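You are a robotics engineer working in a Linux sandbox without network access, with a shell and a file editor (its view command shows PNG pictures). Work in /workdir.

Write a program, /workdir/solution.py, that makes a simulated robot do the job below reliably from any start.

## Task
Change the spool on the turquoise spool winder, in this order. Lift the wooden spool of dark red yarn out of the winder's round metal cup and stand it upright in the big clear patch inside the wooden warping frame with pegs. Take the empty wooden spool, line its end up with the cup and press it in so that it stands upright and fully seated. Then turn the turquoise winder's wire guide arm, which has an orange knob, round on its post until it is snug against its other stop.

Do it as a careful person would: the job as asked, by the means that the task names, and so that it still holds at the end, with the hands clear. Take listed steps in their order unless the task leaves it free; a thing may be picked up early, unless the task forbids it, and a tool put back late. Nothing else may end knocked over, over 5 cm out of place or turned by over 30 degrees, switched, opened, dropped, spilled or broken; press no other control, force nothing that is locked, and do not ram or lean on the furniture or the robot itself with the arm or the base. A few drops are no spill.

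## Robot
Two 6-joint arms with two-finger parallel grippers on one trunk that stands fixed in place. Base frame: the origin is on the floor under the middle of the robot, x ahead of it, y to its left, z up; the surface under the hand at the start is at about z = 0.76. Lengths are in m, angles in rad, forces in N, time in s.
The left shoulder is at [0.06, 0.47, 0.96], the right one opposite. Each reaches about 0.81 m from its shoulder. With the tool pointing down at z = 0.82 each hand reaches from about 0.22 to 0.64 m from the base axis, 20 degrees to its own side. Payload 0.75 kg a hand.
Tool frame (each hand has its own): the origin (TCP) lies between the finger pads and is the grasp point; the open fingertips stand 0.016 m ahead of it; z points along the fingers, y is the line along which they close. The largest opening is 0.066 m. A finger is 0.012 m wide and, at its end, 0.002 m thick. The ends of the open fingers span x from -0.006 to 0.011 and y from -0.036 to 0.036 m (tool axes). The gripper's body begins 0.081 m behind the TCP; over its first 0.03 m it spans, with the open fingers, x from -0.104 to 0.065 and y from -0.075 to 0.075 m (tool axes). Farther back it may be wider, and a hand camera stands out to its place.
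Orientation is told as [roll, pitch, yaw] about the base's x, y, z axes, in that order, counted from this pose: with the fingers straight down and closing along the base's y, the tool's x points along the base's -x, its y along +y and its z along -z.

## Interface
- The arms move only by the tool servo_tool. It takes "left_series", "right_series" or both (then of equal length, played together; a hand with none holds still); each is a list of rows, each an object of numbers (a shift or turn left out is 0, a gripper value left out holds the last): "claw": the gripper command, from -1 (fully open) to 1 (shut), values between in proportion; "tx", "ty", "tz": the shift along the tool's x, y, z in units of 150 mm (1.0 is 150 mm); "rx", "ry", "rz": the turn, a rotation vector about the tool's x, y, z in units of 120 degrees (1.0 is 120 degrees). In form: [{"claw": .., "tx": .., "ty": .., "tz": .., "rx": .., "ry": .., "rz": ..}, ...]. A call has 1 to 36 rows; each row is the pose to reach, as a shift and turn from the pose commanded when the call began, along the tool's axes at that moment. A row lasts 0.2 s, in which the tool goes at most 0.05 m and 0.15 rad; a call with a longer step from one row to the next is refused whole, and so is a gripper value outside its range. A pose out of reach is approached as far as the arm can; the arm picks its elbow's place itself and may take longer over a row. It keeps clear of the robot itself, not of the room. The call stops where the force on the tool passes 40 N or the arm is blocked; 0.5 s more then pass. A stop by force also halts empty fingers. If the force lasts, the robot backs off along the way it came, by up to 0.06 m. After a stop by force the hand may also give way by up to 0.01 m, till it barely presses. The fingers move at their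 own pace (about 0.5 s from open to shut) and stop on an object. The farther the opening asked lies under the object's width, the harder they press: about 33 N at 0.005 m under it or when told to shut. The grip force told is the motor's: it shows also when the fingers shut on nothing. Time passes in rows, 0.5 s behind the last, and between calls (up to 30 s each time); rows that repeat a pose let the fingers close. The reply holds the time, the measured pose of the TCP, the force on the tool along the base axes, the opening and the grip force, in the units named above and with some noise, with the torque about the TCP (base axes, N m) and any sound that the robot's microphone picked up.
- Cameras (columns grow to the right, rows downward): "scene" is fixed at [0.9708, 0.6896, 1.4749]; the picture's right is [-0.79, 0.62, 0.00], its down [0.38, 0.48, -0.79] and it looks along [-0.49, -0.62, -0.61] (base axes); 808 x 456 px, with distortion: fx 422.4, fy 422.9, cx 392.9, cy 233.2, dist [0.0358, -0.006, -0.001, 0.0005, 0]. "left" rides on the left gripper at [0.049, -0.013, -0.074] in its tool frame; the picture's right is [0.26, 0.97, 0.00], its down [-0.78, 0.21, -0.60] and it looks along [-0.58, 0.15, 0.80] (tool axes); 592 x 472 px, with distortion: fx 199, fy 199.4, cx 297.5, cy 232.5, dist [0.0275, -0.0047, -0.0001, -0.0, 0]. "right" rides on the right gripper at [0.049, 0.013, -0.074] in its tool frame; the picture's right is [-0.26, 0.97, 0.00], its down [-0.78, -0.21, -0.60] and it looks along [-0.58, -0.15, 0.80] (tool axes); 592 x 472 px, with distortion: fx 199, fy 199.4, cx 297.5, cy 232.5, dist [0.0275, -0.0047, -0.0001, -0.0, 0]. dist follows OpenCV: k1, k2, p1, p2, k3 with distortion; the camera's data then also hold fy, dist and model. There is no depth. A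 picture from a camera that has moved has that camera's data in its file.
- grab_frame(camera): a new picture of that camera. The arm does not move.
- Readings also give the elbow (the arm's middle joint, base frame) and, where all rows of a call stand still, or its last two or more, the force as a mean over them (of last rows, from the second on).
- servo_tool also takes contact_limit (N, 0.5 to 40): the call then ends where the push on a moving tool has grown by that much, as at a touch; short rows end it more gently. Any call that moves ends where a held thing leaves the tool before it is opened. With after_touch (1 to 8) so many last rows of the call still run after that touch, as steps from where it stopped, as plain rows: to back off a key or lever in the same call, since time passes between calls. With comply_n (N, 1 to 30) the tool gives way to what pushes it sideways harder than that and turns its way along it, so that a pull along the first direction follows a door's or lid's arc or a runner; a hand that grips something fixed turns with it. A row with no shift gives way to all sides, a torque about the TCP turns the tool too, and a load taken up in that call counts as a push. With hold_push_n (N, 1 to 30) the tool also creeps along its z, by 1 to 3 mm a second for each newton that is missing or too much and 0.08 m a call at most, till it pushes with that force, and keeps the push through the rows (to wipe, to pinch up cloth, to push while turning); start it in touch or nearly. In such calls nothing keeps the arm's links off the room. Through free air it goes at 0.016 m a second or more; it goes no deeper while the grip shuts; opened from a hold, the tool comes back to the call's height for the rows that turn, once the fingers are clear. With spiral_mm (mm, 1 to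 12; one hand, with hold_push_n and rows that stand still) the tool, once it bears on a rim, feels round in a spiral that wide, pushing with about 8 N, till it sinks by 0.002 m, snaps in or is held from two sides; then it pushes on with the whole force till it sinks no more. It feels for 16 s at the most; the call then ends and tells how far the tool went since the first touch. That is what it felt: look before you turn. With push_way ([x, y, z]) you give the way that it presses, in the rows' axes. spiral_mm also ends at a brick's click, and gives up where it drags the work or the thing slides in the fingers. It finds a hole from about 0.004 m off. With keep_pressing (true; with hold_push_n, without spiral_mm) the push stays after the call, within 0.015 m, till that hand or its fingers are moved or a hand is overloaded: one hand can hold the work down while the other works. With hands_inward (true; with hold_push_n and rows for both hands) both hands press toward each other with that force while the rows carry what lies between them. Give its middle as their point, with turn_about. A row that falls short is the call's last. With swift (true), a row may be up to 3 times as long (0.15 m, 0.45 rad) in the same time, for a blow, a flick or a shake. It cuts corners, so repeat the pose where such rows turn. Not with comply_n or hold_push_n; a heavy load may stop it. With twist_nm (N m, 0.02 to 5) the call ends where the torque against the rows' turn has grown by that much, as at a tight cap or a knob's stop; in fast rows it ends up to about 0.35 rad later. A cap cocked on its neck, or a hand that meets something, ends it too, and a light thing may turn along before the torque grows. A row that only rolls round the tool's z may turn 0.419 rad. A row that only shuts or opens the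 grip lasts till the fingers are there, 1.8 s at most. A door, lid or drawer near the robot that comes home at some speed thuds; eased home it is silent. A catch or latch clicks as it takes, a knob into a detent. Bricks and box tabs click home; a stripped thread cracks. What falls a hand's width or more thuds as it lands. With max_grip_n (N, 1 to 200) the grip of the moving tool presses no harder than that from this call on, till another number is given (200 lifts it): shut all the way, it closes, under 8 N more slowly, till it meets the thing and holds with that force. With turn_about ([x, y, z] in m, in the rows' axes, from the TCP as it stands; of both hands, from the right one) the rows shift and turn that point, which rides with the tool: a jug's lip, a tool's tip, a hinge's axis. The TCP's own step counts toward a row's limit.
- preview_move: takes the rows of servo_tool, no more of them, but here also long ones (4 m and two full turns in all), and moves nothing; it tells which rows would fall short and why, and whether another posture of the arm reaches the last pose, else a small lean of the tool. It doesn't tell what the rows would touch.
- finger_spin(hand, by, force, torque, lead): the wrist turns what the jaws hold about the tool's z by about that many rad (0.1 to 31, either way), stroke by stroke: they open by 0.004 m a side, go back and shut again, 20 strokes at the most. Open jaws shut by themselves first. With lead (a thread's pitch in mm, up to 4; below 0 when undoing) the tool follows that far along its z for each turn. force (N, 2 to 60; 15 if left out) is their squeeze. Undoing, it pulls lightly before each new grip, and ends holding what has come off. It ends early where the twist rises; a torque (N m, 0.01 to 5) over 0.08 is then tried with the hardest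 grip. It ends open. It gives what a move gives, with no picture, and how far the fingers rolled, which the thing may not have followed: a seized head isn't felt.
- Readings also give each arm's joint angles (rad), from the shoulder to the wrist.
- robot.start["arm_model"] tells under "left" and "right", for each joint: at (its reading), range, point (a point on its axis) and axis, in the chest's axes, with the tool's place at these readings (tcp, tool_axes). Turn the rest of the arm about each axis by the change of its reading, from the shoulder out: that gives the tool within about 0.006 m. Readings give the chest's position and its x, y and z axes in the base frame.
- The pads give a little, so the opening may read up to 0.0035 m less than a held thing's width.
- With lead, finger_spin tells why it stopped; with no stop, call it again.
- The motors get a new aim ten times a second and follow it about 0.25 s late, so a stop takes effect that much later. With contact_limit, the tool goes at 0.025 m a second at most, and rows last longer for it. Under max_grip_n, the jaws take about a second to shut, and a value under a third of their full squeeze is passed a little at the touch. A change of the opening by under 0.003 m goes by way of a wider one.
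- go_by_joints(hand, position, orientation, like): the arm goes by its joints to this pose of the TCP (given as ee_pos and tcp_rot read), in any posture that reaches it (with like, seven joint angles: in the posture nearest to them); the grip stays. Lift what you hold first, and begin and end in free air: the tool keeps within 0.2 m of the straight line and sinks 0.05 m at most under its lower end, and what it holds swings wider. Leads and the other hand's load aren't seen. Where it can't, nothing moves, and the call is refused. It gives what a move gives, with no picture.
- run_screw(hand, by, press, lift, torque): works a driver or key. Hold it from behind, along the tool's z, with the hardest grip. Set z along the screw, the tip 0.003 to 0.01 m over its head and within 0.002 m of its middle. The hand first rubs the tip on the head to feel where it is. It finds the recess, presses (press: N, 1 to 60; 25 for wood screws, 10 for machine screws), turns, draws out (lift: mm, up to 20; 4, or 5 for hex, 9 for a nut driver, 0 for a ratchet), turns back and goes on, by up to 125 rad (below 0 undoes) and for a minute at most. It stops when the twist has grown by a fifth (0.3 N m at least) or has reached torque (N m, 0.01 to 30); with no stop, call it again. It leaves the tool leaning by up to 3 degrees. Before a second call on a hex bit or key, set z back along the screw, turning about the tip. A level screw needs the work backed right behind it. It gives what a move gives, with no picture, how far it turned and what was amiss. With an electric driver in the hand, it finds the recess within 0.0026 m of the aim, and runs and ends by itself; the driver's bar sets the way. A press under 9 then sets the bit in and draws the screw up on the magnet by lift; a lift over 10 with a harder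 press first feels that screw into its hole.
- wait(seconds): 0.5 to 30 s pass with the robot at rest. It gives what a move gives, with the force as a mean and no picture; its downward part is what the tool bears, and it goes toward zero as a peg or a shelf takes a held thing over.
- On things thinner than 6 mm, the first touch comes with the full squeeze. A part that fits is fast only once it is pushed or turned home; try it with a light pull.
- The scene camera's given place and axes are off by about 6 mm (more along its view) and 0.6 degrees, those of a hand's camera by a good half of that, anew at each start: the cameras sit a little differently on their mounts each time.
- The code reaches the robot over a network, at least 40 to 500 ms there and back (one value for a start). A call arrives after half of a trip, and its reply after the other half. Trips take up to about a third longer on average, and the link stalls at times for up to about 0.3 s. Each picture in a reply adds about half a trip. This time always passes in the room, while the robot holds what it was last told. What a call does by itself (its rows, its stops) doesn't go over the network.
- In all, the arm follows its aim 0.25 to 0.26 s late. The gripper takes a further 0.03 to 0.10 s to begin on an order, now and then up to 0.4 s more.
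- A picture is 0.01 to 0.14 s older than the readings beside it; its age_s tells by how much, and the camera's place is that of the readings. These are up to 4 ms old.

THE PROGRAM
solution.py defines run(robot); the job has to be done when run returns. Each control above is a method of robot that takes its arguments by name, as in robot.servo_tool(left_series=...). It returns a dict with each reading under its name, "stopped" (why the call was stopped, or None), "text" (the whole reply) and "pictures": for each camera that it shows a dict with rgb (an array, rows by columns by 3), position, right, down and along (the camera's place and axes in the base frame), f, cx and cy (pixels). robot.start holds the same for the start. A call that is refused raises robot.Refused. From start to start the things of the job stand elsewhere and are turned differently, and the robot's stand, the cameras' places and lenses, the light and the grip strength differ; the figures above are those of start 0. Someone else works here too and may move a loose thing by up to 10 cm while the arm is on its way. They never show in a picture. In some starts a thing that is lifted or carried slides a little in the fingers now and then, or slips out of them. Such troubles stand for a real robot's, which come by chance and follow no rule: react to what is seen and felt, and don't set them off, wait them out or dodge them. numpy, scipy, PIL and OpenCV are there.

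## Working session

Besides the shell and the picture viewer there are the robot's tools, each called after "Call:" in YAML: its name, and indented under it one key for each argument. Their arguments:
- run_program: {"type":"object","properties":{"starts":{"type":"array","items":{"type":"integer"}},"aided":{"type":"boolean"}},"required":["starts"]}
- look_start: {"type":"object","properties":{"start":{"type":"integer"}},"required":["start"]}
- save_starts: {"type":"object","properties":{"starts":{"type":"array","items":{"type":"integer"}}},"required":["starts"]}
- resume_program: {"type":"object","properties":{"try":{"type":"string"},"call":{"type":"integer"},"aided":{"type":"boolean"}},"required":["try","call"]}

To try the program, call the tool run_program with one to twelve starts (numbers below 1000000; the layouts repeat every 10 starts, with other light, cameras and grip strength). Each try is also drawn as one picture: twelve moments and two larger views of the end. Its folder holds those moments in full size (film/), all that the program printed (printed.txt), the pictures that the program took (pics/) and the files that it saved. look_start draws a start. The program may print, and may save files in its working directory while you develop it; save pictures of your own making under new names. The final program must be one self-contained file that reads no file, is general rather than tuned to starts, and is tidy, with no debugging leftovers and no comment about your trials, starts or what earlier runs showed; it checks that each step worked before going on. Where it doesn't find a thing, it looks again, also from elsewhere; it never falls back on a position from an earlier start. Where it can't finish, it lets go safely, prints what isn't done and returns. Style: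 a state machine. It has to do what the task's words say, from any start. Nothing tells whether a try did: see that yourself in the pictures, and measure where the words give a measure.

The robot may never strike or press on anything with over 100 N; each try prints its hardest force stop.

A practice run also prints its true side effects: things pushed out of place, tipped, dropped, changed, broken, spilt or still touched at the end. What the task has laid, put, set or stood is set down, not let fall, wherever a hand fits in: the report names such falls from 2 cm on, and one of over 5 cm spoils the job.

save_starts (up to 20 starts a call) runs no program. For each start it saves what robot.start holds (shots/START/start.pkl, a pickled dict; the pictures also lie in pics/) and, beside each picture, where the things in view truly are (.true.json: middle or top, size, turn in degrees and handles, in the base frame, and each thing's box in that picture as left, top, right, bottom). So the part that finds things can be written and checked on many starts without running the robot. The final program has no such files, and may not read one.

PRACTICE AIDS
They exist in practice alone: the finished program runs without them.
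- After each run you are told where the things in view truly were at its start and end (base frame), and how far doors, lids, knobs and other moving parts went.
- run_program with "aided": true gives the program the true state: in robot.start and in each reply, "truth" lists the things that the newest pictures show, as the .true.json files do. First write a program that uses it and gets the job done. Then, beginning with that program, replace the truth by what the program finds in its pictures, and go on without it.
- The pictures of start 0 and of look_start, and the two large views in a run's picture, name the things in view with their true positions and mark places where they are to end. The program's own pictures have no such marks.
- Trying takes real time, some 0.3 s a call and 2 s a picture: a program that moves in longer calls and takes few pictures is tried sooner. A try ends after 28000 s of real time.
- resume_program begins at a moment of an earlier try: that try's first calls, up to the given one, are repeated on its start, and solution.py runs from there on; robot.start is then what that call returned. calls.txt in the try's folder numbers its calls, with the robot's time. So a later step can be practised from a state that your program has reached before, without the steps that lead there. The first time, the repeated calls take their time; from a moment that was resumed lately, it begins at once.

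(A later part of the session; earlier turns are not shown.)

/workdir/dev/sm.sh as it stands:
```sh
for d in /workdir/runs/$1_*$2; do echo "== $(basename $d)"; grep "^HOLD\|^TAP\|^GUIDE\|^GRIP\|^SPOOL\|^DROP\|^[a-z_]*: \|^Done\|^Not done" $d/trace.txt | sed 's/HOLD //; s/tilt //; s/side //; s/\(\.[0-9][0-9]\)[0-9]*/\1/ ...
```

```bash
cd /workdir/dev && wc -l *.py && sh sm.sh 015 | head -150
```

```text
   259 arm.py
   124 arm_old.py
   242 arm_v2.py
    31 base0.py
    17 build.py
    37 cal.py
    24 common.py
    71 dbg.py
     9 dr.py
    22 drop.py
    17 ex.py
    11 f1.py
   127 find.py
    16 g1.py
    25 g2.py
    15 g3.py
    15 g4.py
    23 g5.py
    37 g6.py
    32 g7.py
    16 h1.py
    10 h2.py
    16 h3.py
    13 h4.py
    12 h5.py
   440 job.py
   128 job_old.py
   302 job_v2.py
    13 kin.py
    10 mont.py
    10 res.py
    54 room.py
    20 show.py
    16 t1.py
    22 t2.py
     7 t3.py
     9 t4.py
    18 t5.py
    11 t6.py
     9 t7.py
    44 t8.py
   348 vis.py
  2682 total
== 015_start30
SPOOL [477 -94 886] lean 2 to 128 m0.88;GRIP head t48 r9 slant 49 gap 61;[0 0 -7] 50 0 m0.87;[0 0 -7] 50 0 m0.87;DROP 8 of 24;stand_spool: induced drop;SPOOL [611 -231 791] lean 90 to 129 m0.89;take_spool: the hand can't get at the spool;SPOOL [613 -232 791] lean 90 to 129 m0.83;take_spool: the hand can't get at the spool;SPOOL [613 -232 790] lean 90 to 129 m0.83;take_spool: the hand can't get at the spool;SPOOL [614 -232 790] lean 90 to 129 m0.83;take_spool: the hand can't get at the spool;Not done: stand the red spool in the frame; seat the empty spool in the cup;
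== 015_start31
SPOOL [445 -72 885] lean 1 to 127 m0.88;GRIP head t49 r-3 slant 49 gap 60;[-1 0 -7] 50 -0 m0.86;[-1 0 -7] 50 -0 m0.85;DROP 14 of 24;stand_spool: induced drop;SPOOL [406 170 788] lean 90 to 157 m0.67;take_spool: the hand can't get at the spool;SPOOL [405 171 789] lean 90 to 157 m0.62;take_spool: the hand can't get at the spool;SPOOL [405 171 789] lean 90 to 157 m0.63;take_spool: the hand can't get at the spool;SPOOL [404 171 789] lean 89 to 157 m0.63;take_spool: the hand can't get at the spool;Not done: stand the red spool in the frame; seat the empty spool in the cup;
== 015_start32
SPOOL [441 -76 886] lean 2 to 124 m0.89;GRIP head t49 r-4 slant 48 gap 61;[-0 0 -7] 50 -0 m0.83;[-0 0 -7] 50 -0 m0.83;DROP 18 of 24;stand_spool: induced drop;SPOOL [478 225 788] lean 90 to 169 m0.92;GRIP head t-1 r156 slant 90 gap 4;[-0 0 -0] -91 -1 m0.80;[-0 0 -0] -91 -1 m0.73;[-0 0 -0] -91 -1 m0.73;[-0 0 -0] -92 -2 m0.71;TAP [460 283 788] gap 6;SPOOL [417 314 791] lean 87 to 141 m0.74;GRIP head t34 r-161 slant 53 gap 11;[-1 0 0] 58 1 m0.78;[-1 0 0] 58 1 m0.78;[-1 0 0] 58 1 m0.78;[-1 0 1] 58 1 m0.72;TAP [449 391 755] gap 67;SPOOL [442 393 812] lean 3 to 166 m0.90;GRIP head t54 r-3 slant 52 gap 67;[-1 0 1] 55 2 m0.69;[-1 0 2] 55 2 m0.69;[-1 0 3] 56 2 m0.73;[-1 0 3] 56 2 m0.71;TAP [717 329 757] gap -3;[-1 0 2] 56 2 m0.73;SPOOL [325 218 810] lean 0 to -169 m0.98;GRIP head t49 r-3 slant 50 gap 21;[0 0 -6] 50 0 m0.83;[0 0 -6] 50 0 m0.81;DROP 19 of 20;seat_spool: induced drop;SPOOL [430 -55 899] lean 1 to 144 m0.94;GRIP head t49 r-3 slant 49 gap 69;[0 0 -6] 49 1 m0.91;[0 0 -6] 49 1 m0.93;[0 0 -6] 49 1 m0.92;TAP [440 -74 837] gap 62;[0 0 -6] 49 1 m0.90;Done.;
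== 015_start33
SPOOL [421 -84 885] lean 1 to 124 m0.88;GRIP head t53 r3 slant 49 gap 61;[-0 0 -8] 50 0 m0.83;[-0 0 -8] 50 0 m0.82;DROP 7 of 23;stand_spool: induced drop;SPOOL [454 -24 876] lean 10 to -63 m0.81;GRIP head t43 r5 slant 49 gap 46;[-0 0 -6] 49 1 m0.88;[-0 0 -6] 49 1 m0.85;[-0 0 -6] 49 1 m0.89;[-0 0 -6] 49 1 m0.88;TAP [704 316 759] gap 3;[-0 0 -6] 51 1 m0.83;SPOOL [375 158 809] lean 0 to -115 m0.99;GRIP head t53 r2 slant 50 gap 26;[0 0 -7] 50 0 m0.85;[0 0 -7] 50 0 m0.85;DROP 3 of 16;seat_spool: induced drop;SPOOL [316 122 813] lean 50 to -147 m0.97;GRIP head t23 r76 slant 54 gap 13;[-0 0 -5] 53 0 m0.97;[-0 0 -5] 53 0 m0.97;[-0 0 -5] 53 0 m0.96;TAP [422 -84 837] gap 62;[-0 0 -5] 53 0 m0.94;Done.;
```

```bash
cd /workdir/dev && cat job.py
```

```text
from room import *
# ---
STAND, SEAT, SWING = STEPS = ("stand the red spool in the frame", "seat the empty spool in the cup",
                              "swing the guide arm to its other stop")
HIGH = TABLE + 0.275
MOST_VISITS, MOST_REPEATS = 24, 3
SEATING_FORCE = 15.0
OFF_KNOB = claw_for(0.04)

# A spool is held by a flange. The slant is the tilt that the hand has when that flange is on top.
Grip = namedtuple("Grip", "height tilt roll")
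PINCH = np.array([0.0, 0.0, -0.007])
HANDY_SLANT, FLATTEST_OVER_PEGS, MOST_LEAN = np.radians([50, 54, 13])


def slant_of(axis):
    return np.arctan2(-axis[0], -axis[2])


def grip_cost(grip, axis):
    """How awkward a grip is that has the spool's axis so in the tool; infinite if it can't be put down."""
    if abs(axis[1]) < 0.2:
        if grip.height == HEAD_MIDDLE and -42 < np.degrees(slant_of(axis)) < 90:
            return abs(slant_of(axis) - HANDY_SLANT)
        if grip.height == FOOT_MIDDLE and 48 < abs(np.degrees(slant_of(-axis))) < 95:
            return np.pi + 0.3 * abs(slant_of(-axis) - np.pi / 2)
    return np.inf


def undersides(hold):
    """The ways to put a held spool down, best first: the direction that is up then and the point that bears."""
    side = unit(np.cross(hold.axis, [0, 1, 0]))
    side *= -np.sign(side[2])
    return (hold.axis, hold.origin), (side, hold.at(SPOOL_H / 2) - SPOOL_R * side), (-hold.axis, hold.at(SPOOL_H))


class Job:
    """The state machine. Each state does one step, checks it and returns the next state."""

    def __init__(self, robot):
        self.robot, self.left, self.right = robot, Arm(robot, "left"), Arm(robot, "right")
        self.todo, self.carried_out, self.reviewed = set(STEPS), set(), False
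        self.scene = self.winder = self.frame = self.patch = None
        self.guide, self.swing = None, 0.0  # the winder as the right arm finds it, and its guide arm's angle
        self.last_seen = {}
        self.step, self.hold = STAND, None

    @property
    def parts(self):
        """The model of the spool that the present step is about."""
        return FULL if self.step == STAND else EMPTY

    @property
    def spool(self):
        return self.last_seen[self.parts]

    @spool.setter
    def spool(self, pose):
        self.last_seen[self.parts] = pose

    # Looking around

    def park(self, arm):
        goal = stance([0.29, 1.1 * arm.shoulder[1], 1.1])
        if np.linalg.norm(arm.stance - goal) > 0.05:
            arm.travel(goal, HIGH)

    def overview(self):
        return View(self.robot.grab_frame(camera="scene")["pictures"]["scene"])

    def views(self):
        """Pictures of the table from one place after another."""
        yield self.overview()
        self.park(self.left)
        yield self.overview()
        for reach, tilt in ((0.33, 0.0), (0.50, 0.3), (0.22, -0.3)):
            for yaw in (-0.1, -0.6, -1.1):
                self.left.travel(stance(self.left.shoulder + reach * heading(yaw) + 0.12 * UP, tilt), HIGH)
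                yield self.left.look()

    def search(self, what, find):
        for view in self.views():
            if found := find(view):
                return view, found
        raise Trouble(f"{what} is nowhere to be seen")

    def study_winder(self, arm, spool):
        """Calibrates an arm on the winder, seen from several stances; gives the winder's pose."""
        parts, guess, sightings = winder_with(spool), self.winder, []
        out = arm.outward(guess.origin)
        for back, height, tilt, roll in ((0.12, 0.18, 25, 0), (0.13, 0.15, 45, 20), (0.15, 0.17, 10, -20),
                                         (0.11, 0.15, 40, -25), (0.09, 0.16, 30, 25), (0.17, 0.15, 35, 0)):
            goal = stance(self.winder.at(height) - back * out, np.radians(tilt), np.radians(roll))
            arm.travel(arm.reachable(goal), 0.0 if sightings else HIGH, claw=OPEN)
            view = arm.look()
            skews = lattice((0.08, 0.08), 0.08) if not sightings else lattice((0.0, 0.0), 1.0)
            leads = [seek(view, parts, Pose(guess.origin, turn(twist * out + roll * view.tool.axis) @ guess.axes),
                          (0.02, 0.02, 0.01) if sightings else (0.055, 0.055, 0.02), 0.005) for twist, roll in skews]
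            fits = [refine(view, parts, refine(view, parts, pose, first=0.009)) for _, pose in leads]
            match, fit = best_of((fit.match, fit) for fit in fits if fit.seen > 0.4)
            if match > GOOD_MATCH:
                sightings.append((view, fit))
                guess = fit
            if len(sightings) == 3:
                winder, miss = arm.calibrate(sightings, TABLE + CUP_FLOOR)
                if miss < 0.005:
                    return winder
                break
        raise Trouble(f"the {arm.side} camera doesn't show the winder clearly")

    def inspect(self, guess):
        """Takes a close look at where the spool may be; gives its pose, or None if it isn't around there."""
        arm, middle = self.left, np.maximum(guess.at(SPOOL_H / 2), [-np.inf, -np.inf, TABLE + SPOOL_H / 2])
        goal = arm.reachable(arm.bringing(middle + 0.15 * UP - 0.09 * arm.outward(middle), np.radians(30), 0.0))
        arm.travel(goal, HIGH if np.linalg.norm((goal - arm.stance)[:2]) > 0.13 else goal[2], claw=OPEN)
        view = arm.look()
        fit = locate(view, self.parts, guess, 0.025)
        return (fit and surest(view, self.parts, [fit])) or find_spool(view, self.parts)

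    def room(self):
        """What is in the way of the present step's spool."""
        return Room(self.winder, self.frame, self.patch, self.last_seen[EMPTY if self.step == STAND else FULL])

    def in_place(self):
        """Whether the spool stands where it belongs."""
        place, off = (self.patch, [0.03, 0.03, 0.01]) if self.step == STAND else (self.winder.origin, 0.006)
        return angle(self.spool.axis, UP) < np.radians(5) and np.all(np.abs(self.spool.origin - place) < off)

    # Handling a spool

    def at_grip(self, grip, away=0.0):
        """The stance of the left hand at a grip, or so far back on the way to it."""
        arm, axis = self.left, self.spool.axis
        goal = arm.straddling(self.spool.at(grip.height), axis, grip.tilt, grip.roll, abs(axis[2]) * PINCH)
        _, across, along = arm.pose_in(goal).axes.T
        return goal + stance(away * unit(UP - across[2] * across - along))

    def choose_grip(self):
        """The handiest grip on the spool for which the hand has reach and room."""
        arm, room, options = self.left, self.room(), []
        tilts = np.radians(np.arange(-40, 71, 5)) - arm.offsets[1:4].sum()
        for grip in starmap(Grip, product((HEAD_MIDDLE, FOOT_MIDDLE), tilts, (0.0, -2.1, 2.1))):
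            goal = self.at_grip(grip)
            cost = grip_cost(grip, self.spool.axis @ arm.pose_in(goal).axes) + 0.05 * abs(goal[4])
            if cost < np.inf and arm.reaches(goal):
                way = np.linspace(goal, self.at_grip(grip, 0.055), 4)
                clearance = min(room.clearance(arm.pose_in(step)) for step in way)
                if clearance > 0.003:
                    options.append((20 * min(clearance, 0.012) - cost, grip))
        if not options:
            raise Trouble("the hand can't get at the spool")
        return best_of(options)[1]

    def gripping(self):
        return self.hold is not None and 0.012 < self.left.width < 0.062

    def see_hold(self):
        """Sees how the spool lies in the fingers, where it may have slid and swivelled; tells whether it shows."""
        if not self.gripping():
            raise Trouble("the spool isn't in the fingers")
        view, fits = self.left.look(fingers_hide=False), []
        for swivel in np.radians([0, -15, 15, -30, 30, -45, 45, -60, 60, -75, -90]):
            guess = view.tool.carrying(Pose(np.zeros(3), turn([0, swivel, 0]))).carrying(self.hold)
            if fit := locate(view, self.parts, guess, 0.018):
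                fits.append(refine(view, self.parts, fit, first=0.003))
                if fit.match > SURE_MATCH:
                    break
        if fits:
            fit = max(fits, key=lambda fit: fit.match)
            other = refine(view, self.parts, flipped(fit), first=0.003)
            self.hold = view.tool.inverse().carrying(other if other.match > fit.match + 0.06 else fit)
        self.spool = view.tool.carrying(self.hold)
        return bool(fits)

    def check_hold(self):
        if not self.see_hold():
            raise Trouble("the spool doesn't show in the fingers")

    def foot_at(self, point, flattest=np.pi):
        """The stance that has the held spool upright with its foot at a point."""
        goal = self.left.putting(point, self.hold.axis, self.hold.origin, flattest)
        if not self.left.reaches(goal) or angle(self.left.pose_in(goal).axes @ self.hold.axis, UP) > MOST_LEAN:
            raise Trouble("the spool sits badly in the fingers")
        return goal

    def resting_stance(self):
        """The stance that puts the held spool down on the freest bit of table beside the winder."""
        arm, room = self.left, self.room()
        spots = [np.r_[arm.shoulder[:2], TABLE] + reach * heading(yaw)
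                 for reach in (0.42, 0.39, 0.45) for yaw in np.arange(-0.1, -0.85, -0.1)]
        for up, inner in undersides(self.hold):
            options = []
            for goal in filter(arm.reaches, (arm.putting(spot, up, inner, np.pi / 2) for spot in spots)):
                tool = arm.pose_in(goal)
                if room.clearance(tool) > 0.0 and angle(tool.axes @ up, UP) < MOST_LEAN:
                    gaps = room.gap(spool_points(tool.carrying(self.hold))), room.gap(tool.place(HAND))
                    options.append((min(gaps[0], 2 * gaps[1], 0.1), goal))
            gap, goal = best_of(options)
            if gap > 0.01:
                return goal
        raise Trouble("there is no room to put the spool down")

    def lower(self, goal):
        """Goes down from a stance in short steps till something bears the spool."""
        for drop in np.arange(0.005, 0.05, 0.005):
            step = goal - stance(drop * UP)
            self.left.go(step, free=False)
            if self.left.stance[2] - step[2] > 0.0055 or not self.gripping():
                return
        raise Trouble("nothing bears the spool")

    def let_go(self):
        """Opens the left hand and takes it straight up."""
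        self.spool, self.hold = self.left.pose.carrying(self.hold), None
        self.left.rest()
        self.left.rest(4, claw=OPEN)
        self.left.rise()

    # States

    def survey(self):
        """Finds the things of the job, and calibrates the left arm on the winder."""
        self.park(self.right)
        _, self.winder = self.search("the winder", find_winder)
        _, empty = self.search("the empty spool", lambda view: find_standing(view, EMPTY))
        self.scene, frame = self.search("the warping frame", find_frame)
        near = self.study_winder(self.left, FULL)
        skew = (near.origin - self.winder.origin) * [1, 1, 0]
        self.winder, self.frame, self.last_seen = near, frame.shifted(skew), {FULL: near, EMPTY: empty.shifted(skew)}
        return self.find_patch

    def find_patch(self):
        """Looks into the frame for the corner that is clear of yarn cones."""
        arm, views = self.left, [self.scene]
        nearest = min(frame_corners(self.frame), key=lambda corner: np.linalg.norm(corner - arm.shoulder))
        out = arm.outward(nearest)
        for back, side, tilt in ((0.19, -0.03, 0.4), (0.23, 0.05, 0.3), (0.24, -0.10, 0.6)):
            arm.travel(arm.reachable(stance(nearest + 0.3 * UP - back * out + side * np.cross(UP, out), tilt)), HIGH)
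            view = arm.look()
            views.append(view)
            pegs = sorted(FRAME, key=lambda peg: np.linalg.norm(self.frame.place([peg.x, peg.y, 0]) - view.eye))[:7]
            if fit := locate(view, pegs, self.frame, 0.035, STANDING):
                corners = frame_corners(fit)
                crowded = [clutter(views, corner) for corner in corners]
                if min(crowded) < 0.5 * max(crowded):
                    self.frame, self.patch = fit, np.r_[corners[np.argmin(crowded)][:2], TABLE]
                    return self.next_step
        raise Trouble("no clear patch shows in the frame")

    def next_step(self):
        """Takes up the first step that isn't done."""
        if not self.todo:
            return self.finish if self.reviewed else self.review
        self.step = min(self.todo, key=STEPS.index)
        return self.reach_guide if self.step == SWING else self.check_spool

    def check_spool(self):
        """Sees where the spool is: its step is done if it was put in its place and stands there."""
        fit = self.inspect(self.spool)
        if not fit:
            _, fit = self.search("the spool", lambda view: (guess := find_spool(view, self.parts)) and self.inspect(guess))
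        self.spool = fit
        if self.step in self.carried_out and self.in_place():
            self.todo.discard(self.step)
            return self.next_step
        self.carried_out.discard(self.step)
        return self.take_spool

    def take_spool(self):
        """Grips the spool, looking again on the way to it, and lifts it."""
        arm, grip = self.left, self.choose_grip()

        def look_again(span):
            fit = locate(arm.look(), self.parts, self.spool, span)
            if not fit:
                raise Trouble("the spool isn't where it was")
            self.spool = fit

        arm.travel(arm.reachable(self.at_grip(grip, 0.055)), arm.stance[2])
        look_again(0.015)
        arm.settle(self.at_grip(grip), 0.003)
        look_again(0.008)
        if np.linalg.norm((self.at_grip(grip) - arm.stance)[:3]) > 0.002:
            arm.settle(self.at_grip(grip))
        self.hold = arm.pose.inverse().carrying(self.spool)
        arm.rest(4, claw=SHUT)
        self.check_hold()
        arm.go(arm.stance + stance(0.034 * UP), pace=0.006)
        self.check_hold()
        if abs(slant_of(self.hold.axis) - HANDY_SLANT) > np.radians(8):
            return self.rest_spool
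        return self.stand_spool if self.step == STAND else self.seat_spool

    def rest_spool(self):
        """Puts the spool down on free table, so that it can be gripped anew."""
        arm = self.left
        self.see_hold()
        arm.travel(arm.reachable(self.resting_stance() + stance(0.06 * UP)), HIGH, pace=0.025)
        self.see_hold()
        over = self.resting_stance() + stance(0.012 * UP)
        arm.travel(over, arm.stance[2], pace=0.015)
        self.lower(over)
        self.let_go()
        return self.check_spool

    def stand_spool(self):
        """Carries the red spool over the pegs and sets it down in the clear patch."""
        arm, out = self.left, self.left.outward(self.patch)

        def over(height, back=0.0):
            return self.foot_at(self.patch + height * UP - back * out, FLATTEST_OVER_PEGS)

        arm.travel(over(0.175, 0.08), HIGH, pace=0.025)
        self.check_hold()
        arm.go(over(0.07), over(0.035), pace=0.015)
        self.check_hold()
        arm.settle(over(0.015), 0.003)
        self.lower(over(0.015))
        self.check_hold()
        if self.spool.origin[2] > TABLE + 0.012:
            raise Trouble("the spool doesn't get down to the table")
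        self.let_go()
        self.carried_out.add(STAND)
        return self.check_spool

    def seat_spool(self):
        """Lowers the empty spool into the cup, trying the likeliest spots in turn, and presses it home."""
        arm = self.left
        arm.travel(self.foot_at(self.winder.at(0.045)), HIGH - 0.03, pace=0.025)
        spots = self.winder.origin + lattice((0.008, 0.008, 0.0), 0.0005)
        chance = np.exp(-np.linalg.norm(spots - self.winder.origin, axis=1) / 0.0015)
        for _ in range(15):
            self.check_hold()
            over = self.foot_at(spots[np.argmax(chance)] + (CUP.high + 0.007) * UP)
            arm.settle(over, 0.0012)
            self.lower(over)
            self.check_hold()
            if self.winder.local(self.spool.origin)[2] < CUP.high / 2:
                arm.press(-SEATING_FORCE * UP)
                self.let_go()
                self.carried_out.add(SEAT)
                return self.check_spool
            tried = arm.pose_in(over).place(self.hold.origin)
            chance *= 1 - 0.95 * np.exp(-(np.linalg.norm((spots - tried)[:, :2], axis=1) / 0.002) ** 4)
            arm.go(arm.stance + stance(0.008 * UP))
        raise Trouble("the spool doesn't go into the cup")

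    def reach_guide(self):
        """Makes way for the right arm and calibrates it on the winder."""
        self.park(self.left)
        self.guide = self.study_winder(self.right, EMPTY)
        return self.check_guide

    def at_knob(self, swing, height=0.0):
        """The stance of the right hand on or over the knob, turned along with the guide arm."""
        point = self.guide.place(POST + KNOB_ARM * heading(swing) + (0.094 + height) * UP)
        roll = bearing_of(point - self.right.shoulder) - bearing_of(self.guide.axes[:, 0]) - GUIDE_SWING / 2
        return self.right.bringing(point, 0.0, (roll + np.pi / 2) % np.pi - np.pi / 2 + GUIDE_SWING / 2 - swing)

    def check_guide(self):
        """Sees how far the guide arm is swung: the step is done if it was taken to its stop and is there."""
        arm = self.right
        arm.travel(self.at_knob(0.0, 0.06) - stance(0.03 * self.guide.axes[:, 0]), TABLE + 0.23, claw=OPEN)
        view = arm.look()
        self.guide = locate(view, WINDER + EMPTY, self.guide, 0.012, UNTURNED) or self.guide
        score, self.swing = guide_swing(view, self.guide, EMPTY)
        if score < 0.2:
            raise Trouble("the knob doesn't show")
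        if SWING not in self.carried_out:
            return self.swing_guide
        if self.swing < GUIDE_SWING - np.radians(4):
            self.carried_out.discard(SWING)
            raise Trouble("the guide arm is short of its stop")
        self.todo.discard(SWING)
        return self.next_step

    def swing_guide(self):
        """Takes the knob lightly and leads it round the post till the stop is heard or felt."""
        arm, step = self.right, np.radians(4)
        arm.go(self.at_knob(self.swing, 0.035), claw=claw_for(0.045))
        arm.settle(self.at_knob(self.swing), 0.002)
        arm.rest(8, claw=SHUT, max_grip_n=12)
        if abs(arm.width - 2 * KNOB.radius) > 0.005:
            raise Trouble("the knob isn't in the fingers")
        arm.go(*map(self.at_knob, np.linspace(self.swing, max(self.swing, GUIDE_SWING - 2 * step), 14)[1:]), free=False)
        for swing in GUIDE_SWING + step * np.arange(-1, 4):
            heard = "click" in str(arm.reply.get("heard"))
            arm.go(self.at_knob(swing), free=False)
            if heard or np.linalg.norm((arm.stance - self.at_knob(swing))[:2]) > 0.005:
                break
        arm.rest(4, claw=OFF_KNOB)
        arm.rise()
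        self.carried_out.add(SWING)
        return self.check_guide

    def review(self):
        """With the hands clear, sees whether both spools are still where they were put."""
        self.finish()
        view, self.reviewed = self.overview(), True
        for step, parts in ((STAND, FULL), (SEAT, EMPTY)):
            if not locate(view, parts, self.last_seen[parts], 0.04, UNTURNED):
                self.todo.add(step)
        return self.next_step

    def regroup(self):
        """After trouble: frees the hands and goes on from what is known."""
        if self.gripping():
            return self.rest_spool
        self.hold = None
        for arm, claw in ((self.left, OPEN), (self.right, OFF_KNOB)):
            if arm.stance[2] < TABLE + 0.22:
                arm.rest(4, claw=claw)
                arm.rise()
        return self.survey if self.patch is None else self.next_step

    def give_up(self):
        """Puts down what is held and takes the hands clear, as far as that still works."""
        for state in (self.rest_spool,) * self.gripping() + (self.regroup, self.finish):
            try:
                state()
            except (Trouble, self.robot.Refused) as trouble:
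                print(f"{state.__name__}: {trouble}")

    def finish(self):
        self.park(self.right)
        self.park(self.left)


def run(robot):
    job, visits, troubles = Job(robot), Counter(), Counter()
    state = job.survey
    while state:
        visits[state] += 1
        try:
            state = state() if visits[state] <= MOST_VISITS else job.give_up
        except (Trouble, robot.Refused) as trouble:
            print(f"{state.__name__}: {trouble}")
            troubles[job.step, state] += 1
            state = job.regroup if troubles[job.step, state] <= MOST_REPEATS else job.give_up
    print("Not done: " + "; ".join(sorted(job.todo, key=STEPS.index)) if job.todo else "Done.")
```

```bash
cd /workdir/dev && cat vis.py find.py
```

```text
"""Changes the spool on the turquoise winder: red spool into the frame, empty spool into the cup, guide arm in."""
from collections import Counter, namedtuple
from itertools import product, starmap

import cv2
import numpy as np
from scipy.optimize import least_squares
from scipy.spatial.transform import Rotation as Rot

UP = np.array([0.0, 0.0, 1.0])
TABLE = 0.76

# Things are modelled as groups of parallel cylinders, each in the thing's own axes.
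Part = namedtuple("Part", "radius low high stuff x y rounding", defaults=(0.0, 0.0, 0.0))
SPOOL_R, SPOOL_H, FOOT_MIDDLE, HEAD_MIDDLE = 0.029, 0.103, 0.005, 0.099
FOOT = Part(0.029, 0.0, 0.010, "wood", rounding=0.001)
HEAD = Part(0.029, 0.095, 0.103, "wood", rounding=0.0017)
FULL = (FOOT, Part(0.0264, FOOT.high, HEAD.low, "yarn"), HEAD)
EMPTY = (FOOT, Part(0.013, FOOT.high, HEAD.low, "wood"), HEAD)

# The winder's origin is the middle of its cup's floor.
CUP_FLOOR = 0.076
CUP = Part(0.0357, -0.0085, 0.0135, "grey")
WINDER = (CUP,
          Part(0.0523, -0.0144, -0.0104, "grey", 0.0, 0.1158),
          Part(0.0173, -0.0149, -0.0133, "green", -0.1105, -0.040),
          Part(0.0153, -0.0145, -0.0131, "grey", -0.1105, 0.025))
POST = np.array([-0.050, -0.105, 0.0])
KNOB = Part(0.011, 0.0795, 0.1007, "orange", rounding=0.001)
KNOB_ARM, GUIDE_SWING = 0.050, np.radians(75)

# The warping frame's origin is its middle on the table.
FRAME_X, FRAME_Y = 0.225, 0.259
PEG = Part(0.0077, 0.078, 0.1465, "wood")
FRAME = tuple([PEG._replace(x=x, y=y) for x in np.linspace(-FRAME_X, FRAME_X, 6) for y in (-FRAME_Y, FRAME_Y)]
              + [PEG._replace(x=x, y=y) for x in (-FRAME_X, FRAME_X) for y in (-0.118, 0.0, 0.118)])

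# Outline of a finger's end in tool axes, y counted from its pad: near edge, tip, far edge.
FINGER = np.array([[[0.0180, 0.0168, -0.0262], [0.0098, 0.0001, 0.0134]],
                   [[0.0108, -0.0007, 0.0132], [-0.0004, -0.0010, 0.0126]],
                   [[-0.0008, -0.0007, 0.0099], [-0.0149, 0.0030, -0.0314]]])
FINGER_HULL = np.r_[FINGER.reshape(-1, 3), [[-0.022, 0.005, -0.06], [0.022, 0.025, -0.045], [0.0, 0.03, -0.06]]]

# How far a fit may shift and turn a thing, along and about the base axes.
FREE = (0.03, 0.03, 0.03, 0.2, 0.2, 0.2)
UNTURNED = (0.03, 0.03, 0.03, 0.003, 0.003, 0.003)
STANDING = (0.03, 0.03, 0.0003, 0.003, 0.003, 0.2)


def unit(v):
    v = np.asarray(v, float)
    return v / np.maximum(np.linalg.norm(v, axis=-1, keepdims=True), 1e-12)


def angle(a, b):
    return float(np.arccos(np.clip(unit(a) @ unit(b), -1.0, 1.0)))


def turn(rotvec):
    return Rot.from_rotvec(rotvec).as_matrix()


def heading(yaw):
    return np.stack([np.cos(yaw), np.sin(yaw), 0 * yaw], -1)


def bearing_of(v):
    return float(np.arctan2(v[1], v[0]))


def ramp(x, zero, one):
    return np.clip((x - zero) / (one - zero), 0.0, 1.0)


def lattice(spans, step):
    """Offsets on a grid that reaches the given spans to both sides of zero."""
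    axes = [step * np.arange(-round(s / step), round(s / step) + 1) for s in spans]
    return np.stack(np.meshgrid(*axes, indexing="ij"), -1).reshape(-1, len(spans))


def sample(image, uv):
    """Bilinear values of an image at pixel places of any shape."""
    flat = np.clip(uv.reshape(-1, 2), -9, 9999).astype(np.float32)
    count = len(flat)
    flat = np.concatenate([flat, np.zeros((-count % 1024 or 1024, 2), np.float32)]).reshape(-1, 1024, 2)
    out = cv2.remap(image, flat, None, cv2.INTER_LINEAR, borderMode=cv2.BORDER_REPLICATE)
    return out.reshape((-1,) + image.shape[2:])[:count].reshape(uv.shape[:-1] + image.shape[2:])


class View:
    """A picture with its camera, and how much each pixel looks like each stuff."""

    def __init__(self, picture):
        self.eye = np.array(picture["position"], float)
        self.axes = np.array([picture["right"], picture["down"], picture["along"]], float)
        self.focal = np.array([picture["f"], picture.get("fy", picture["f"])], float)
        self.centre = np.array([picture["cx"], picture["cy"]], float)
        self.dist = np.array(picture.get("dist", np.zeros(5)), float)
        self.rgb = cv2.GaussianBlur(np.asarray(picture["rgb"], np.float32) / 255, (0, 0), 0.7)
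        self.size = np.array(self.rgb.shape[1::-1])
        self.open = np.ones(self.rgb.shape[:2], np.float32)
        r, g, b = np.moveaxis(self.rgb, -1, 0)
        top = self.rgb.max(-1) + 0.05
        hue = np.degrees(np.arctan2(np.sqrt(3) * (g - b), 2 * r - g - b))
        warm = (r - b) / top
        stuff = {
            "wood": ramp(warm, 0.05, 0.30) * ramp(hue, 14, 24) * ramp(hue, 80, 64),
            "yarn": ramp((r - g) / top, 0.15, 0.40) * ramp(hue, 14, 4) * ramp(hue, -45, -30),
            "orange": ramp(warm, 0.15, 0.35) * ramp(hue, 2, 8) * ramp(hue, 32, 25),
            "turquoise": ramp((g - r) / top, 0.05, 0.16) * ramp(np.abs(hue % 360 - 182), 35, 22),
            "green": ramp((g - b) / top, 0.04, 0.2) * ramp(np.abs(hue - 130), 35, 22),
        }
        stuff["grey"] = 1 - np.max(list(stuff.values()), 0)
        self.stuff = {name: like.astype(np.float32) for name, like in stuff.items()}

    def project(self, points):
        """Pixel places of points; those out of the lens's field land far outside the picture."""
        c = (np.asarray(points, float) - self.eye) @ self.axes.T
        depth = np.maximum(c[..., 2], 1e-4)
        x, y = c[..., 0] / depth, c[..., 1] / depth
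        k1, k2, p1, p2, k3 = self.dist
        rr = np.minimum(x * x + y * y, 4.5)
        gain = 1 + rr * (k1 + rr * (k2 + rr * k3))
        xs, ys = np.clip(x, -2, 2), np.clip(y, -2, 2)
        u = x * gain + 2 * p1 * xs * ys + p2 * (rr + 2 * xs * xs)
        v = y * gain + 2 * p2 * xs * ys + p1 * (rr + 2 * ys * ys)
        return np.stack([u, v], -1) * self.focal + self.centre

    def shows(self, uv):
        inside = np.all((uv >= 1) & (uv <= self.size - 2), -1)
        return inside & (sample(self.open, uv) > 0.5)

    def hide(self, points):
        """Leaves out the part of the picture that these points span."""
        hull = cv2.convexHull(np.clip(self.project(points), -3000, 3000).astype(np.int32))
        cv2.fillConvexPoly(self.open, hull, 0)
        cv2.polylines(self.open, [hull], True, 0, 5)

    def scale(self, point):
        """Pixels per metre at a point."""
        return self.focal[0] / max((point - self.eye) @ self.axes[2], 0.03)


class Pose:
    """Where a thing is; after a fit also the share of its outline that is in view and that lies on edges."""

    def __init__(self, origin, axes=np.eye(3), match=0.0, seen=0.0):
        self.origin, self.axes, self.match, self.seen = np.asarray(origin, float), axes, match, seen
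        self.axis = axes[:, 2]

    def at(self, height):
        return self.origin + height * self.axis

    def place(self, point):
        return self.origin + np.asarray(point) @ self.axes.T

    def local(self, point):
        return (point - self.origin) @ self.axes

    def shifted(self, shift):
        return Pose(self.origin + shift, self.axes)

    def carrying(self, other):
        """The outer pose of what lies at other in this pose's axes."""
        return Pose(self.place(other.origin), self.axes @ other.axes, other.match, other.seen)

    def inverse(self):
        return Pose(-self.origin @ self.axes, self.axes.T)


def first_hit(parts, eye, points):
    """Index of the cylinder that the ray from eye to each point meets first, or -1; in the thing's axes."""
    d = points - eye
    a = d[:, 0] ** 2 + d[:, 1] ** 2 + 1e-12
    dz = np.where(np.abs(d[:, 2]) < 1e-9, 1e-9, d[:, 2])
    best, index = np.full(len(d), np.inf), np.full(len(d), -1)
    for i, part in enumerate(parts):
        off = eye[:2] - (part.x, part.y)
        b = d[:, :2] @ off
        disc = b * b - a * (off @ off - part.radius ** 2)
        root = np.sqrt(np.maximum(disc, 0))
        t_low, t_high = (part.low - eye[2]) / dz, (part.high - eye[2]) / dz
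        enter = np.maximum((-b - root) / a, np.minimum(t_low, t_high))
        leave = np.minimum((-b + root) / a, np.maximum(t_low, t_high))
        hit = (disc > 0) & (enter < leave) & (enter > 0) & (enter < best)
        best, index = np.where(hit, enter, best), np.where(hit, i, index)
    return index


def cylinder_edges(part, eye, spacing):
    """Rows of point, direction and way out for the rims and flanks that a cylinder turns to the eye."""
    base = np.array([part.x, part.y, 0.0])
    off = eye - base
    bearing = np.arctan2(off[1], off[0])
    limb = np.arccos(min(1.0, part.radius / (np.hypot(off[0], off[1]) + 1e-9)))
    phi = np.linspace(-np.pi, np.pi, max(12, int(2 * np.pi * part.radius / spacing)), endpoint=False)
    out, near = heading(bearing + phi), np.abs(phi) < limb
    rows = []
    for z, sign in ((part.low, -1), (part.high, 1)):
        rim = np.c_[base + part.radius * out + z * UP, np.cross(UP, out), np.where(near[:, None], sign * UP, out)]
        rows.append(rim[near | (sign * (eye[2] - z) > 0)])
    z = np.arange(part.low + spacing / 2, part.high, spacing)
    for side in (-limb, limb) if limb else ():
        out = heading(np.full(len(z), bearing + side))
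        rows.append(np.c_[base + part.radius * out + z[:, None] * UP, 0 * out + UP, out])
    return np.concatenate(rows)


class Outline:
    """Points on the edges that a view shows of a thing, with their outward normals in the picture."""

    def __init__(self, view, parts, pose, spacing):
        eye = pose.local(view.eye)
        rows = [cylinder_edges(part, eye, spacing) for part in parts]
        part = np.repeat(np.arange(len(parts)), [len(r) for r in rows])
        point, along, away = np.split(np.concatenate(rows), 3, 1)
        across = unit(np.cross(point - eye, along))
        across *= np.sign(np.sum(across * away, 1))[:, None]
        keep = first_hit(parts, eye, point - 0.0007 * across) == part
        outer = first_hit(parts, eye, point + 0.0007 * across)
        names = np.array([p.stuff for p in parts] + [""])
        self.stuff = names[part[keep]]
        self.border = names[outer[keep]] != self.stuff
        blunt = np.array([p.rounding for p in parts])[part] * (outer != part)
        point = point - (blunt * (np.abs(across[:, 2]) + np.hypot(across[:, 0], across[:, 1]) - 1))[:, None] * across
        self.points = pose.place(point[keep])
        self.length = np.linalg.norm(np.cross(unit(point - eye), along), axis=1)[keep]
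        self.uv = view.project(self.points)
        tangent = unit(view.project(pose.place((point + 1e-4 * along)[keep])) - self.uv)
        outward = view.project(pose.place((point + 1e-4 * across)[keep])) - self.uv
        normal = tangent[:, ::-1] * [1, -1]
        self.normal = normal * np.sign(np.sum(normal * outward, 1))[:, None]


def contrast(view, outline, shifts, reach):
    """For each shift of a body, how well its stuffs end at its outline, from -1 to 1."""
    total, count = np.zeros(len(shifts)), np.zeros(len(shifts))
    for name in set(outline.stuff):
        pick = outline.border & (outline.stuff == name)
        uv = view.project(outline.points[pick] + shifts[:, None])
        step = reach * outline.normal[pick]
        seen = view.shows(uv)
        total += np.sum(seen * (sample(view.stuff[name], uv - step) - sample(view.stuff[name], uv + step)), 1)
        count += seen.sum(1)
    return total / np.maximum(count, 0.6 * outline.border.sum() + 1)


def edge_offsets(view, outline, window):
    """For each outline point, how far along its normal the picture's edge lies, and how clear that is."""
    steps = np.arange(-window - 2.0, window + 2.25, 0.5)
    uv = outline.uv[:, None] + steps[None, :, None] * outline.normal[:, None]
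    colour = sample(view.rgb, uv)
    grey = colour.mean(-1, keepdims=True)
    colour = np.concatenate([grey, 2.0 * (colour - grey)], -1)
    like = np.zeros(uv.shape[:2])
    for name in set(outline.stuff):
        like[outline.stuff == name] = sample(view.stuff[name], uv[outline.stuff == name])
    sharp = np.linalg.norm(colour[:, 6:-2] - colour[:, 2:-6], axis=-1)
    inner, outer = like[:, :-8], like[:, 8:]
    fits = np.where(outline.border[:, None], ramp(inner - outer, -0.1, 0.5) * ramp(inner, 0.0, 0.3),
                    ramp(np.minimum(inner, outer), 0.0, 0.5) * ramp(np.abs(inner - outer), 0.8, 0.4))
    steps = steps[4:-4]
    merit = sharp * fits * view.shows(uv[:, 4:-4])
    best = np.argmax(merit * np.exp(-0.5 * (steps / window) ** 2), 1)
    near = np.abs(steps - steps[best][:, None]) <= 1.5
    peak = np.max(sharp * near, 1, keepdims=True)
    weight = np.maximum(sharp - 0.7 * peak, 0) * near + 1e-12
    clear = ramp(merit[np.arange(len(best)), best], 0.01, 0.07) * view.shows(outline.uv)
    return weight @ steps / weight.sum(1), clear


def refine(view, parts, pose, slack=FREE, first=0.006):
    """Pulls a thing's outline onto the edges; slack tells how far its place and turn may be off."""
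    pivot = (parts[0].low + parts[-1].high) / 2 * UP
    middle, axes = pose.place(pivot), pose.axes
    stiff = 4 / np.array(slack) ** 2
    scale = view.scale(middle)
    for window in np.maximum(first * scale * np.array([1, 1, 0.7, 0.5, 0.35, 0.25, 0, 0, 0]), 2.5):
        outline = Outline(view, parts, Pose(middle - axes @ pivot, axes), max(0.0015, 2.5 / scale))
        offset, clear = edge_offsets(view, outline, round(2 * window) / 2)
        trust = clear * outline.length * np.where(outline.border, 1.0, 0.4 * (window < 4))
        arm = outline.points - middle
        moves = [e + 0 * arm for e in np.eye(3)] + [np.cross(e, arm) for e in np.eye(3)]
        slope = np.stack([np.sum((view.project(outline.points + 1e-5 * m) - outline.uv) * outline.normal, 1)
                          for m in moves], 1) / 1e-5
        back = np.r_[pose.place(pivot) - middle, Rot.from_matrix(pose.axes @ axes.T).as_rotvec()]
        step = np.zeros(6)
        for width in (0.8, 0.5, 0.3, 0.25):
            w = trust / (1 + ((offset - slope @ step) / (width * window)) ** 2) ** 2
            step = np.linalg.solve(slope.T @ (slope * w[:, None]) + np.diag(stiff),
                                   slope.T @ (w * offset) + stiff * back)
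        middle, axes = middle + step[:3], turn(step[3:]) @ axes
    whole = outline.border * outline.length
    shown = whole * view.shows(outline.uv)
    on_edge = shown * (clear > 0.4) * ramp(np.abs(offset - slope @ step), 2.0, 0.4)
    return Pose(middle - axes @ pivot, axes, on_edge.sum() / max(shown.sum(), 1), shown.sum() / max(whole.sum(), 1))


def seek(view, parts, pose, spans, step):
    """How well a thing's outline fits the colours at best within spans of a pose, and where."""
    shifts = lattice(spans, step)
    scale = view.scale(pose.at(parts[-1].high / 2))
    outline = Outline(view, parts, pose, max(0.004, 4 / scale))
    score = contrast(view, outline, shifts, max(1.5, 0.8 * step * scale))
    return float(score.max()), pose.shifted(shifts[np.argmax(score)])


def best_of(results):
    return max(results, key=lambda result: result[0], default=(-1.0, None))


def comb(view, parts, pose, spans, step):
    """Like seek over a wide stretch of the table, tile by tile since the outline changes with the place."""
    tile = 16 * step
    poses = [pose.shifted(shift) for shift in lattice((spans[0], spans[1], 0), tile)]
    corners = lattice((tile / 2, tile / 2, 0), tile / 2)
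    return [seek(view, parts, p, (tile / 2, tile / 2, spans[2]), step) for p in poses
            if view.shows(view.project(p.at(parts[-1].high / 2) + corners)).any()]


def finger_edges(width):
    """Points on the outline of both fingers' ends in tool axes, each with its direction and an inner point."""
    rows = []
    for side in (-1, 1):
        ends = (FINGER + [0, width / 2, 0]) * [1, side, 1]
        for (a, b), count in zip(ends, (14, 8, 14)):
            rows += [(a + t * (b - a), unit(b - a), ends.mean((0, 1))) for t in np.linspace(0.1, 0.9, count)]
    return np.array(rows).transpose(1, 0, 2)


def mount_error(views, tool, width):
    """How far a hand's camera sits off its place, from the fingers in its views; tool goes with the first."""
    points, along, inner = finger_edges(width)

    def project(places):
        return views[0].project(tool.place(places))

    uv = project(points)
    normal = unit(project(points + 1e-4 * along) - uv)[:, ::-1] * [1, -1]
    normal *= np.sign(np.sum(normal * (uv - project(inner)), 1))[:, None]
    light = np.mean([np.log(view.rgb.max(-1) + 0.05) for view in views], 0)
    best = np.zeros(3)
    for span, step, reach in ((0.009, 0.001, 2.0), (0.0016, 0.0002, 1.0)):
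        errors = best + lattice([span] * 3, step)
        uv = project(points - errors[:, None])
        rise = sample(light, uv + reach * normal) - sample(light, uv - reach * normal)
        best = errors[np.argmax(np.mean(np.sqrt(np.maximum(rise, 0)), 1))]
    return best
from vis import *
# ---
WORKPLACE = Pose([0.55, 0.1, TABLE])
WORKPLACE_SPANS = (0.32, 0.56, 0.0)
GOOD_MATCH, SURE_MATCH = 0.45, 0.62


def locate(view, parts, guess, span, slack=FREE):
    """A thing within span of a guess, or None if its outline isn't there."""
    _, pose = seek(view, parts, guess, (span, span, min(span, 0.016)), span / 7)
    fit = refine(view, parts, pose, slack)
    return fit if fit.match > GOOD_MATCH and fit.seen > 0.25 else None


def middle_shows(view, spool, pose):
    """Whether the middle of a spool has the colour that it should: that tells the spools apart."""
    points = np.linspace(FOOT.high, HEAD.low, 20)[:, None] * UP
    uv = view.project(pose.place(points))
    shown = view.shows(uv) & (first_hit(spool, pose.local(view.eye), points) == 1)
    return shown.sum() > 2 and np.mean(sample(view.stuff[spool[1].stuff], uv[shown])) > 0.45


def flipped(spool):
    """A spool's pose with head and foot swapped."""
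    return Pose(spool.at(SPOOL_H), spool.axes * [1, -1, -1])


def surest(view, spool, fits):
    match, fit = best_of((fit.match, fit) for fit in fits if fit.seen > 0.6 and middle_shows(view, spool, fit))
    return fit if match > SURE_MATCH else None


def find_standing(view, spool):
    """A spool that stands on the table."""
    leads = comb(view, spool, WORKPLACE, WORKPLACE_SPANS, 0.005)
    return surest(view, spool, [refine(view, spool, pose, STANDING) for score, pose in leads if score > 0.35])


def find_fallen(view, spool):
    """A spool that lies or leans on the table or on the things there."""
    leads = []
    for height, lean, yaws in ((0.03, 90, range(0, 180, 18)), (0.095, 90, range(0, 180, 18)),
                               (0.075, 58, range(0, 360, 24)), (0.1, 25, range(0, 360, 45)), (0.12, 0, (0,))):
        for yaw in np.radians(yaws):
            axes = turn(np.radians(lean) * heading(yaw))
            leads += comb(view, spool, Pose(WORKPLACE.at(height) - SPOOL_H / 2 * axes[:, 2], axes), WORKPLACE_SPANS, 0.008)
    leads.sort(key=lambda lead: -lead[0])
    fits = [refine(view, spool, refine(view, spool, pose, first=0.012), first=0.008) for _, pose in leads[:40]]
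    fits += [refine(view, spool, flipped(fit), first=0.003) for fit in fits if fit.match > GOOD_MATCH]
    return surest(view, spool, [fit for fit in fits if 0.0 < fit.at(SPOOL_H / 2)[2] - TABLE < 0.17])


def find_spool(view, spool):
    return find_standing(view, spool) or find_fallen(view, spool)


def knob_at(swing):
    """The guide arm's knob as a part of the winder, the arm being swung in from its outer stop."""
    x, y, _ = POST + KNOB_ARM * heading(swing)
    return KNOB._replace(x=x, y=y)


def winder_with(spool):
    return WINDER + (knob_at(0.0),) + spool


def guide_swing(view, winder, spool):
    """How well the knob shows and how far the guide arm is swung in."""
    scores = []
    for swing in np.radians(np.arange(-20.0, 96.0)):
        outline = Outline(view, spool + (knob_at(swing),), winder, 0.002)
        outline.border &= outline.stuff == "orange"
        scores.append((contrast(view, outline, np.zeros((1, 3)), 1.5)[0], swing))
    return best_of(scores)


def find_winder(view):
    """The winder, by the red spool in its cup and by the keys, plate and knob around it."""
    score, spool = best_of(comb(view, FULL[1:], WORKPLACE.shifted(CUP_FLOOR * UP), WORKPLACE_SPANS, 0.005))
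    if score < 0.35:
        return None
    around = winder_with(())[1:]
    scores = []
    for yaw in np.radians(np.arange(-180, 180, 2)):
        pose = Pose(spool.origin, turn(yaw * UP))
        scores.append((np.mean([seek(view, (part,), pose, (0.004, 0.004, 0), 0.002)[0] for part in around]), pose))
    score, pose = best_of(scores)
    return refine(view, winder_with(FULL), pose, STANDING) if score > 0.3 else None


def find_frame(view):
    """The warping frame, where most of its pegs fall on what looks like pegs."""
    near, span, step = WORKPLACE.place([0.25, 0.1, 0.0]), 0.3, 0.005
    reach = span + np.hypot(FRAME_X, FRAME_Y)
    tiles = int(np.ceil(reach / (16 * step)))
    cells = step * np.stack(np.meshgrid(np.arange(16), np.arange(16), [0]), -1).reshape(-1, 3)
    corner = np.r_[near[:2] - 16 * step * tiles, TABLE]
    pegs = np.zeros((32 * tiles, 32 * tiles), np.float32)
    for row, column in np.ndindex(2 * tiles, 2 * tiles):
        pose = Pose(corner + step * np.array([16 * column + 8, 16 * row + 8, 0]))
        outline = Outline(view, (PEG,), pose, 0.006)
        score = contrast(view, outline, cells - [8 * step, 8 * step, 0], max(1.5, step * view.scale(pose.at(0.1))))
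        pegs[16 * row:16 * row + 16, 16 * column:16 * column + 16] = score.reshape(16, 16)
    pegs = cv2.dilate(np.maximum(pegs, 0), np.ones((3, 3), np.uint8))
    middles = near + lattice((span, span, 0), step)
    layout = np.array([(peg.x, peg.y, 0.0) for peg in FRAME])
    scores = []
    for yaw in np.radians(np.arange(-90, 90)):
        score = sample(pegs, (middles[:, None] + layout @ turn(yaw * UP).T - corner)[..., :2] / step).mean(1)
        scores.append((score.max(), Pose(middles[np.argmax(score)], turn(yaw * UP))))
    score, pose = best_of(scores)
    return pose if score > 0.2 else None


def frame_corners(frame):
    return [frame.place([x * (FRAME_X - 0.134), y * (FRAME_Y - 0.139), 0.0]) for x in (-1, 1) for y in (-1, 1)]


def clutter(views, spot):
    """How much the room over a spot looks like white yarn cones in all views at once, from 0 to 1."""
    points = spot + 0.05 * UP + lattice((0.06, 0.07, 0.04), 0.01)
    white = []
    for view in views:
        light, uv = cv2.erode(view.rgb.min(-1), np.ones((3, 3), np.uint8)), view.project(points)
        level = ramp(sample(light, uv) / np.percentile(light, 97), 0.3, 0.7)
        white.append(np.where(view.shows(uv), level, 1.0))
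    return float(np.mean(np.min(white, 0)))
```

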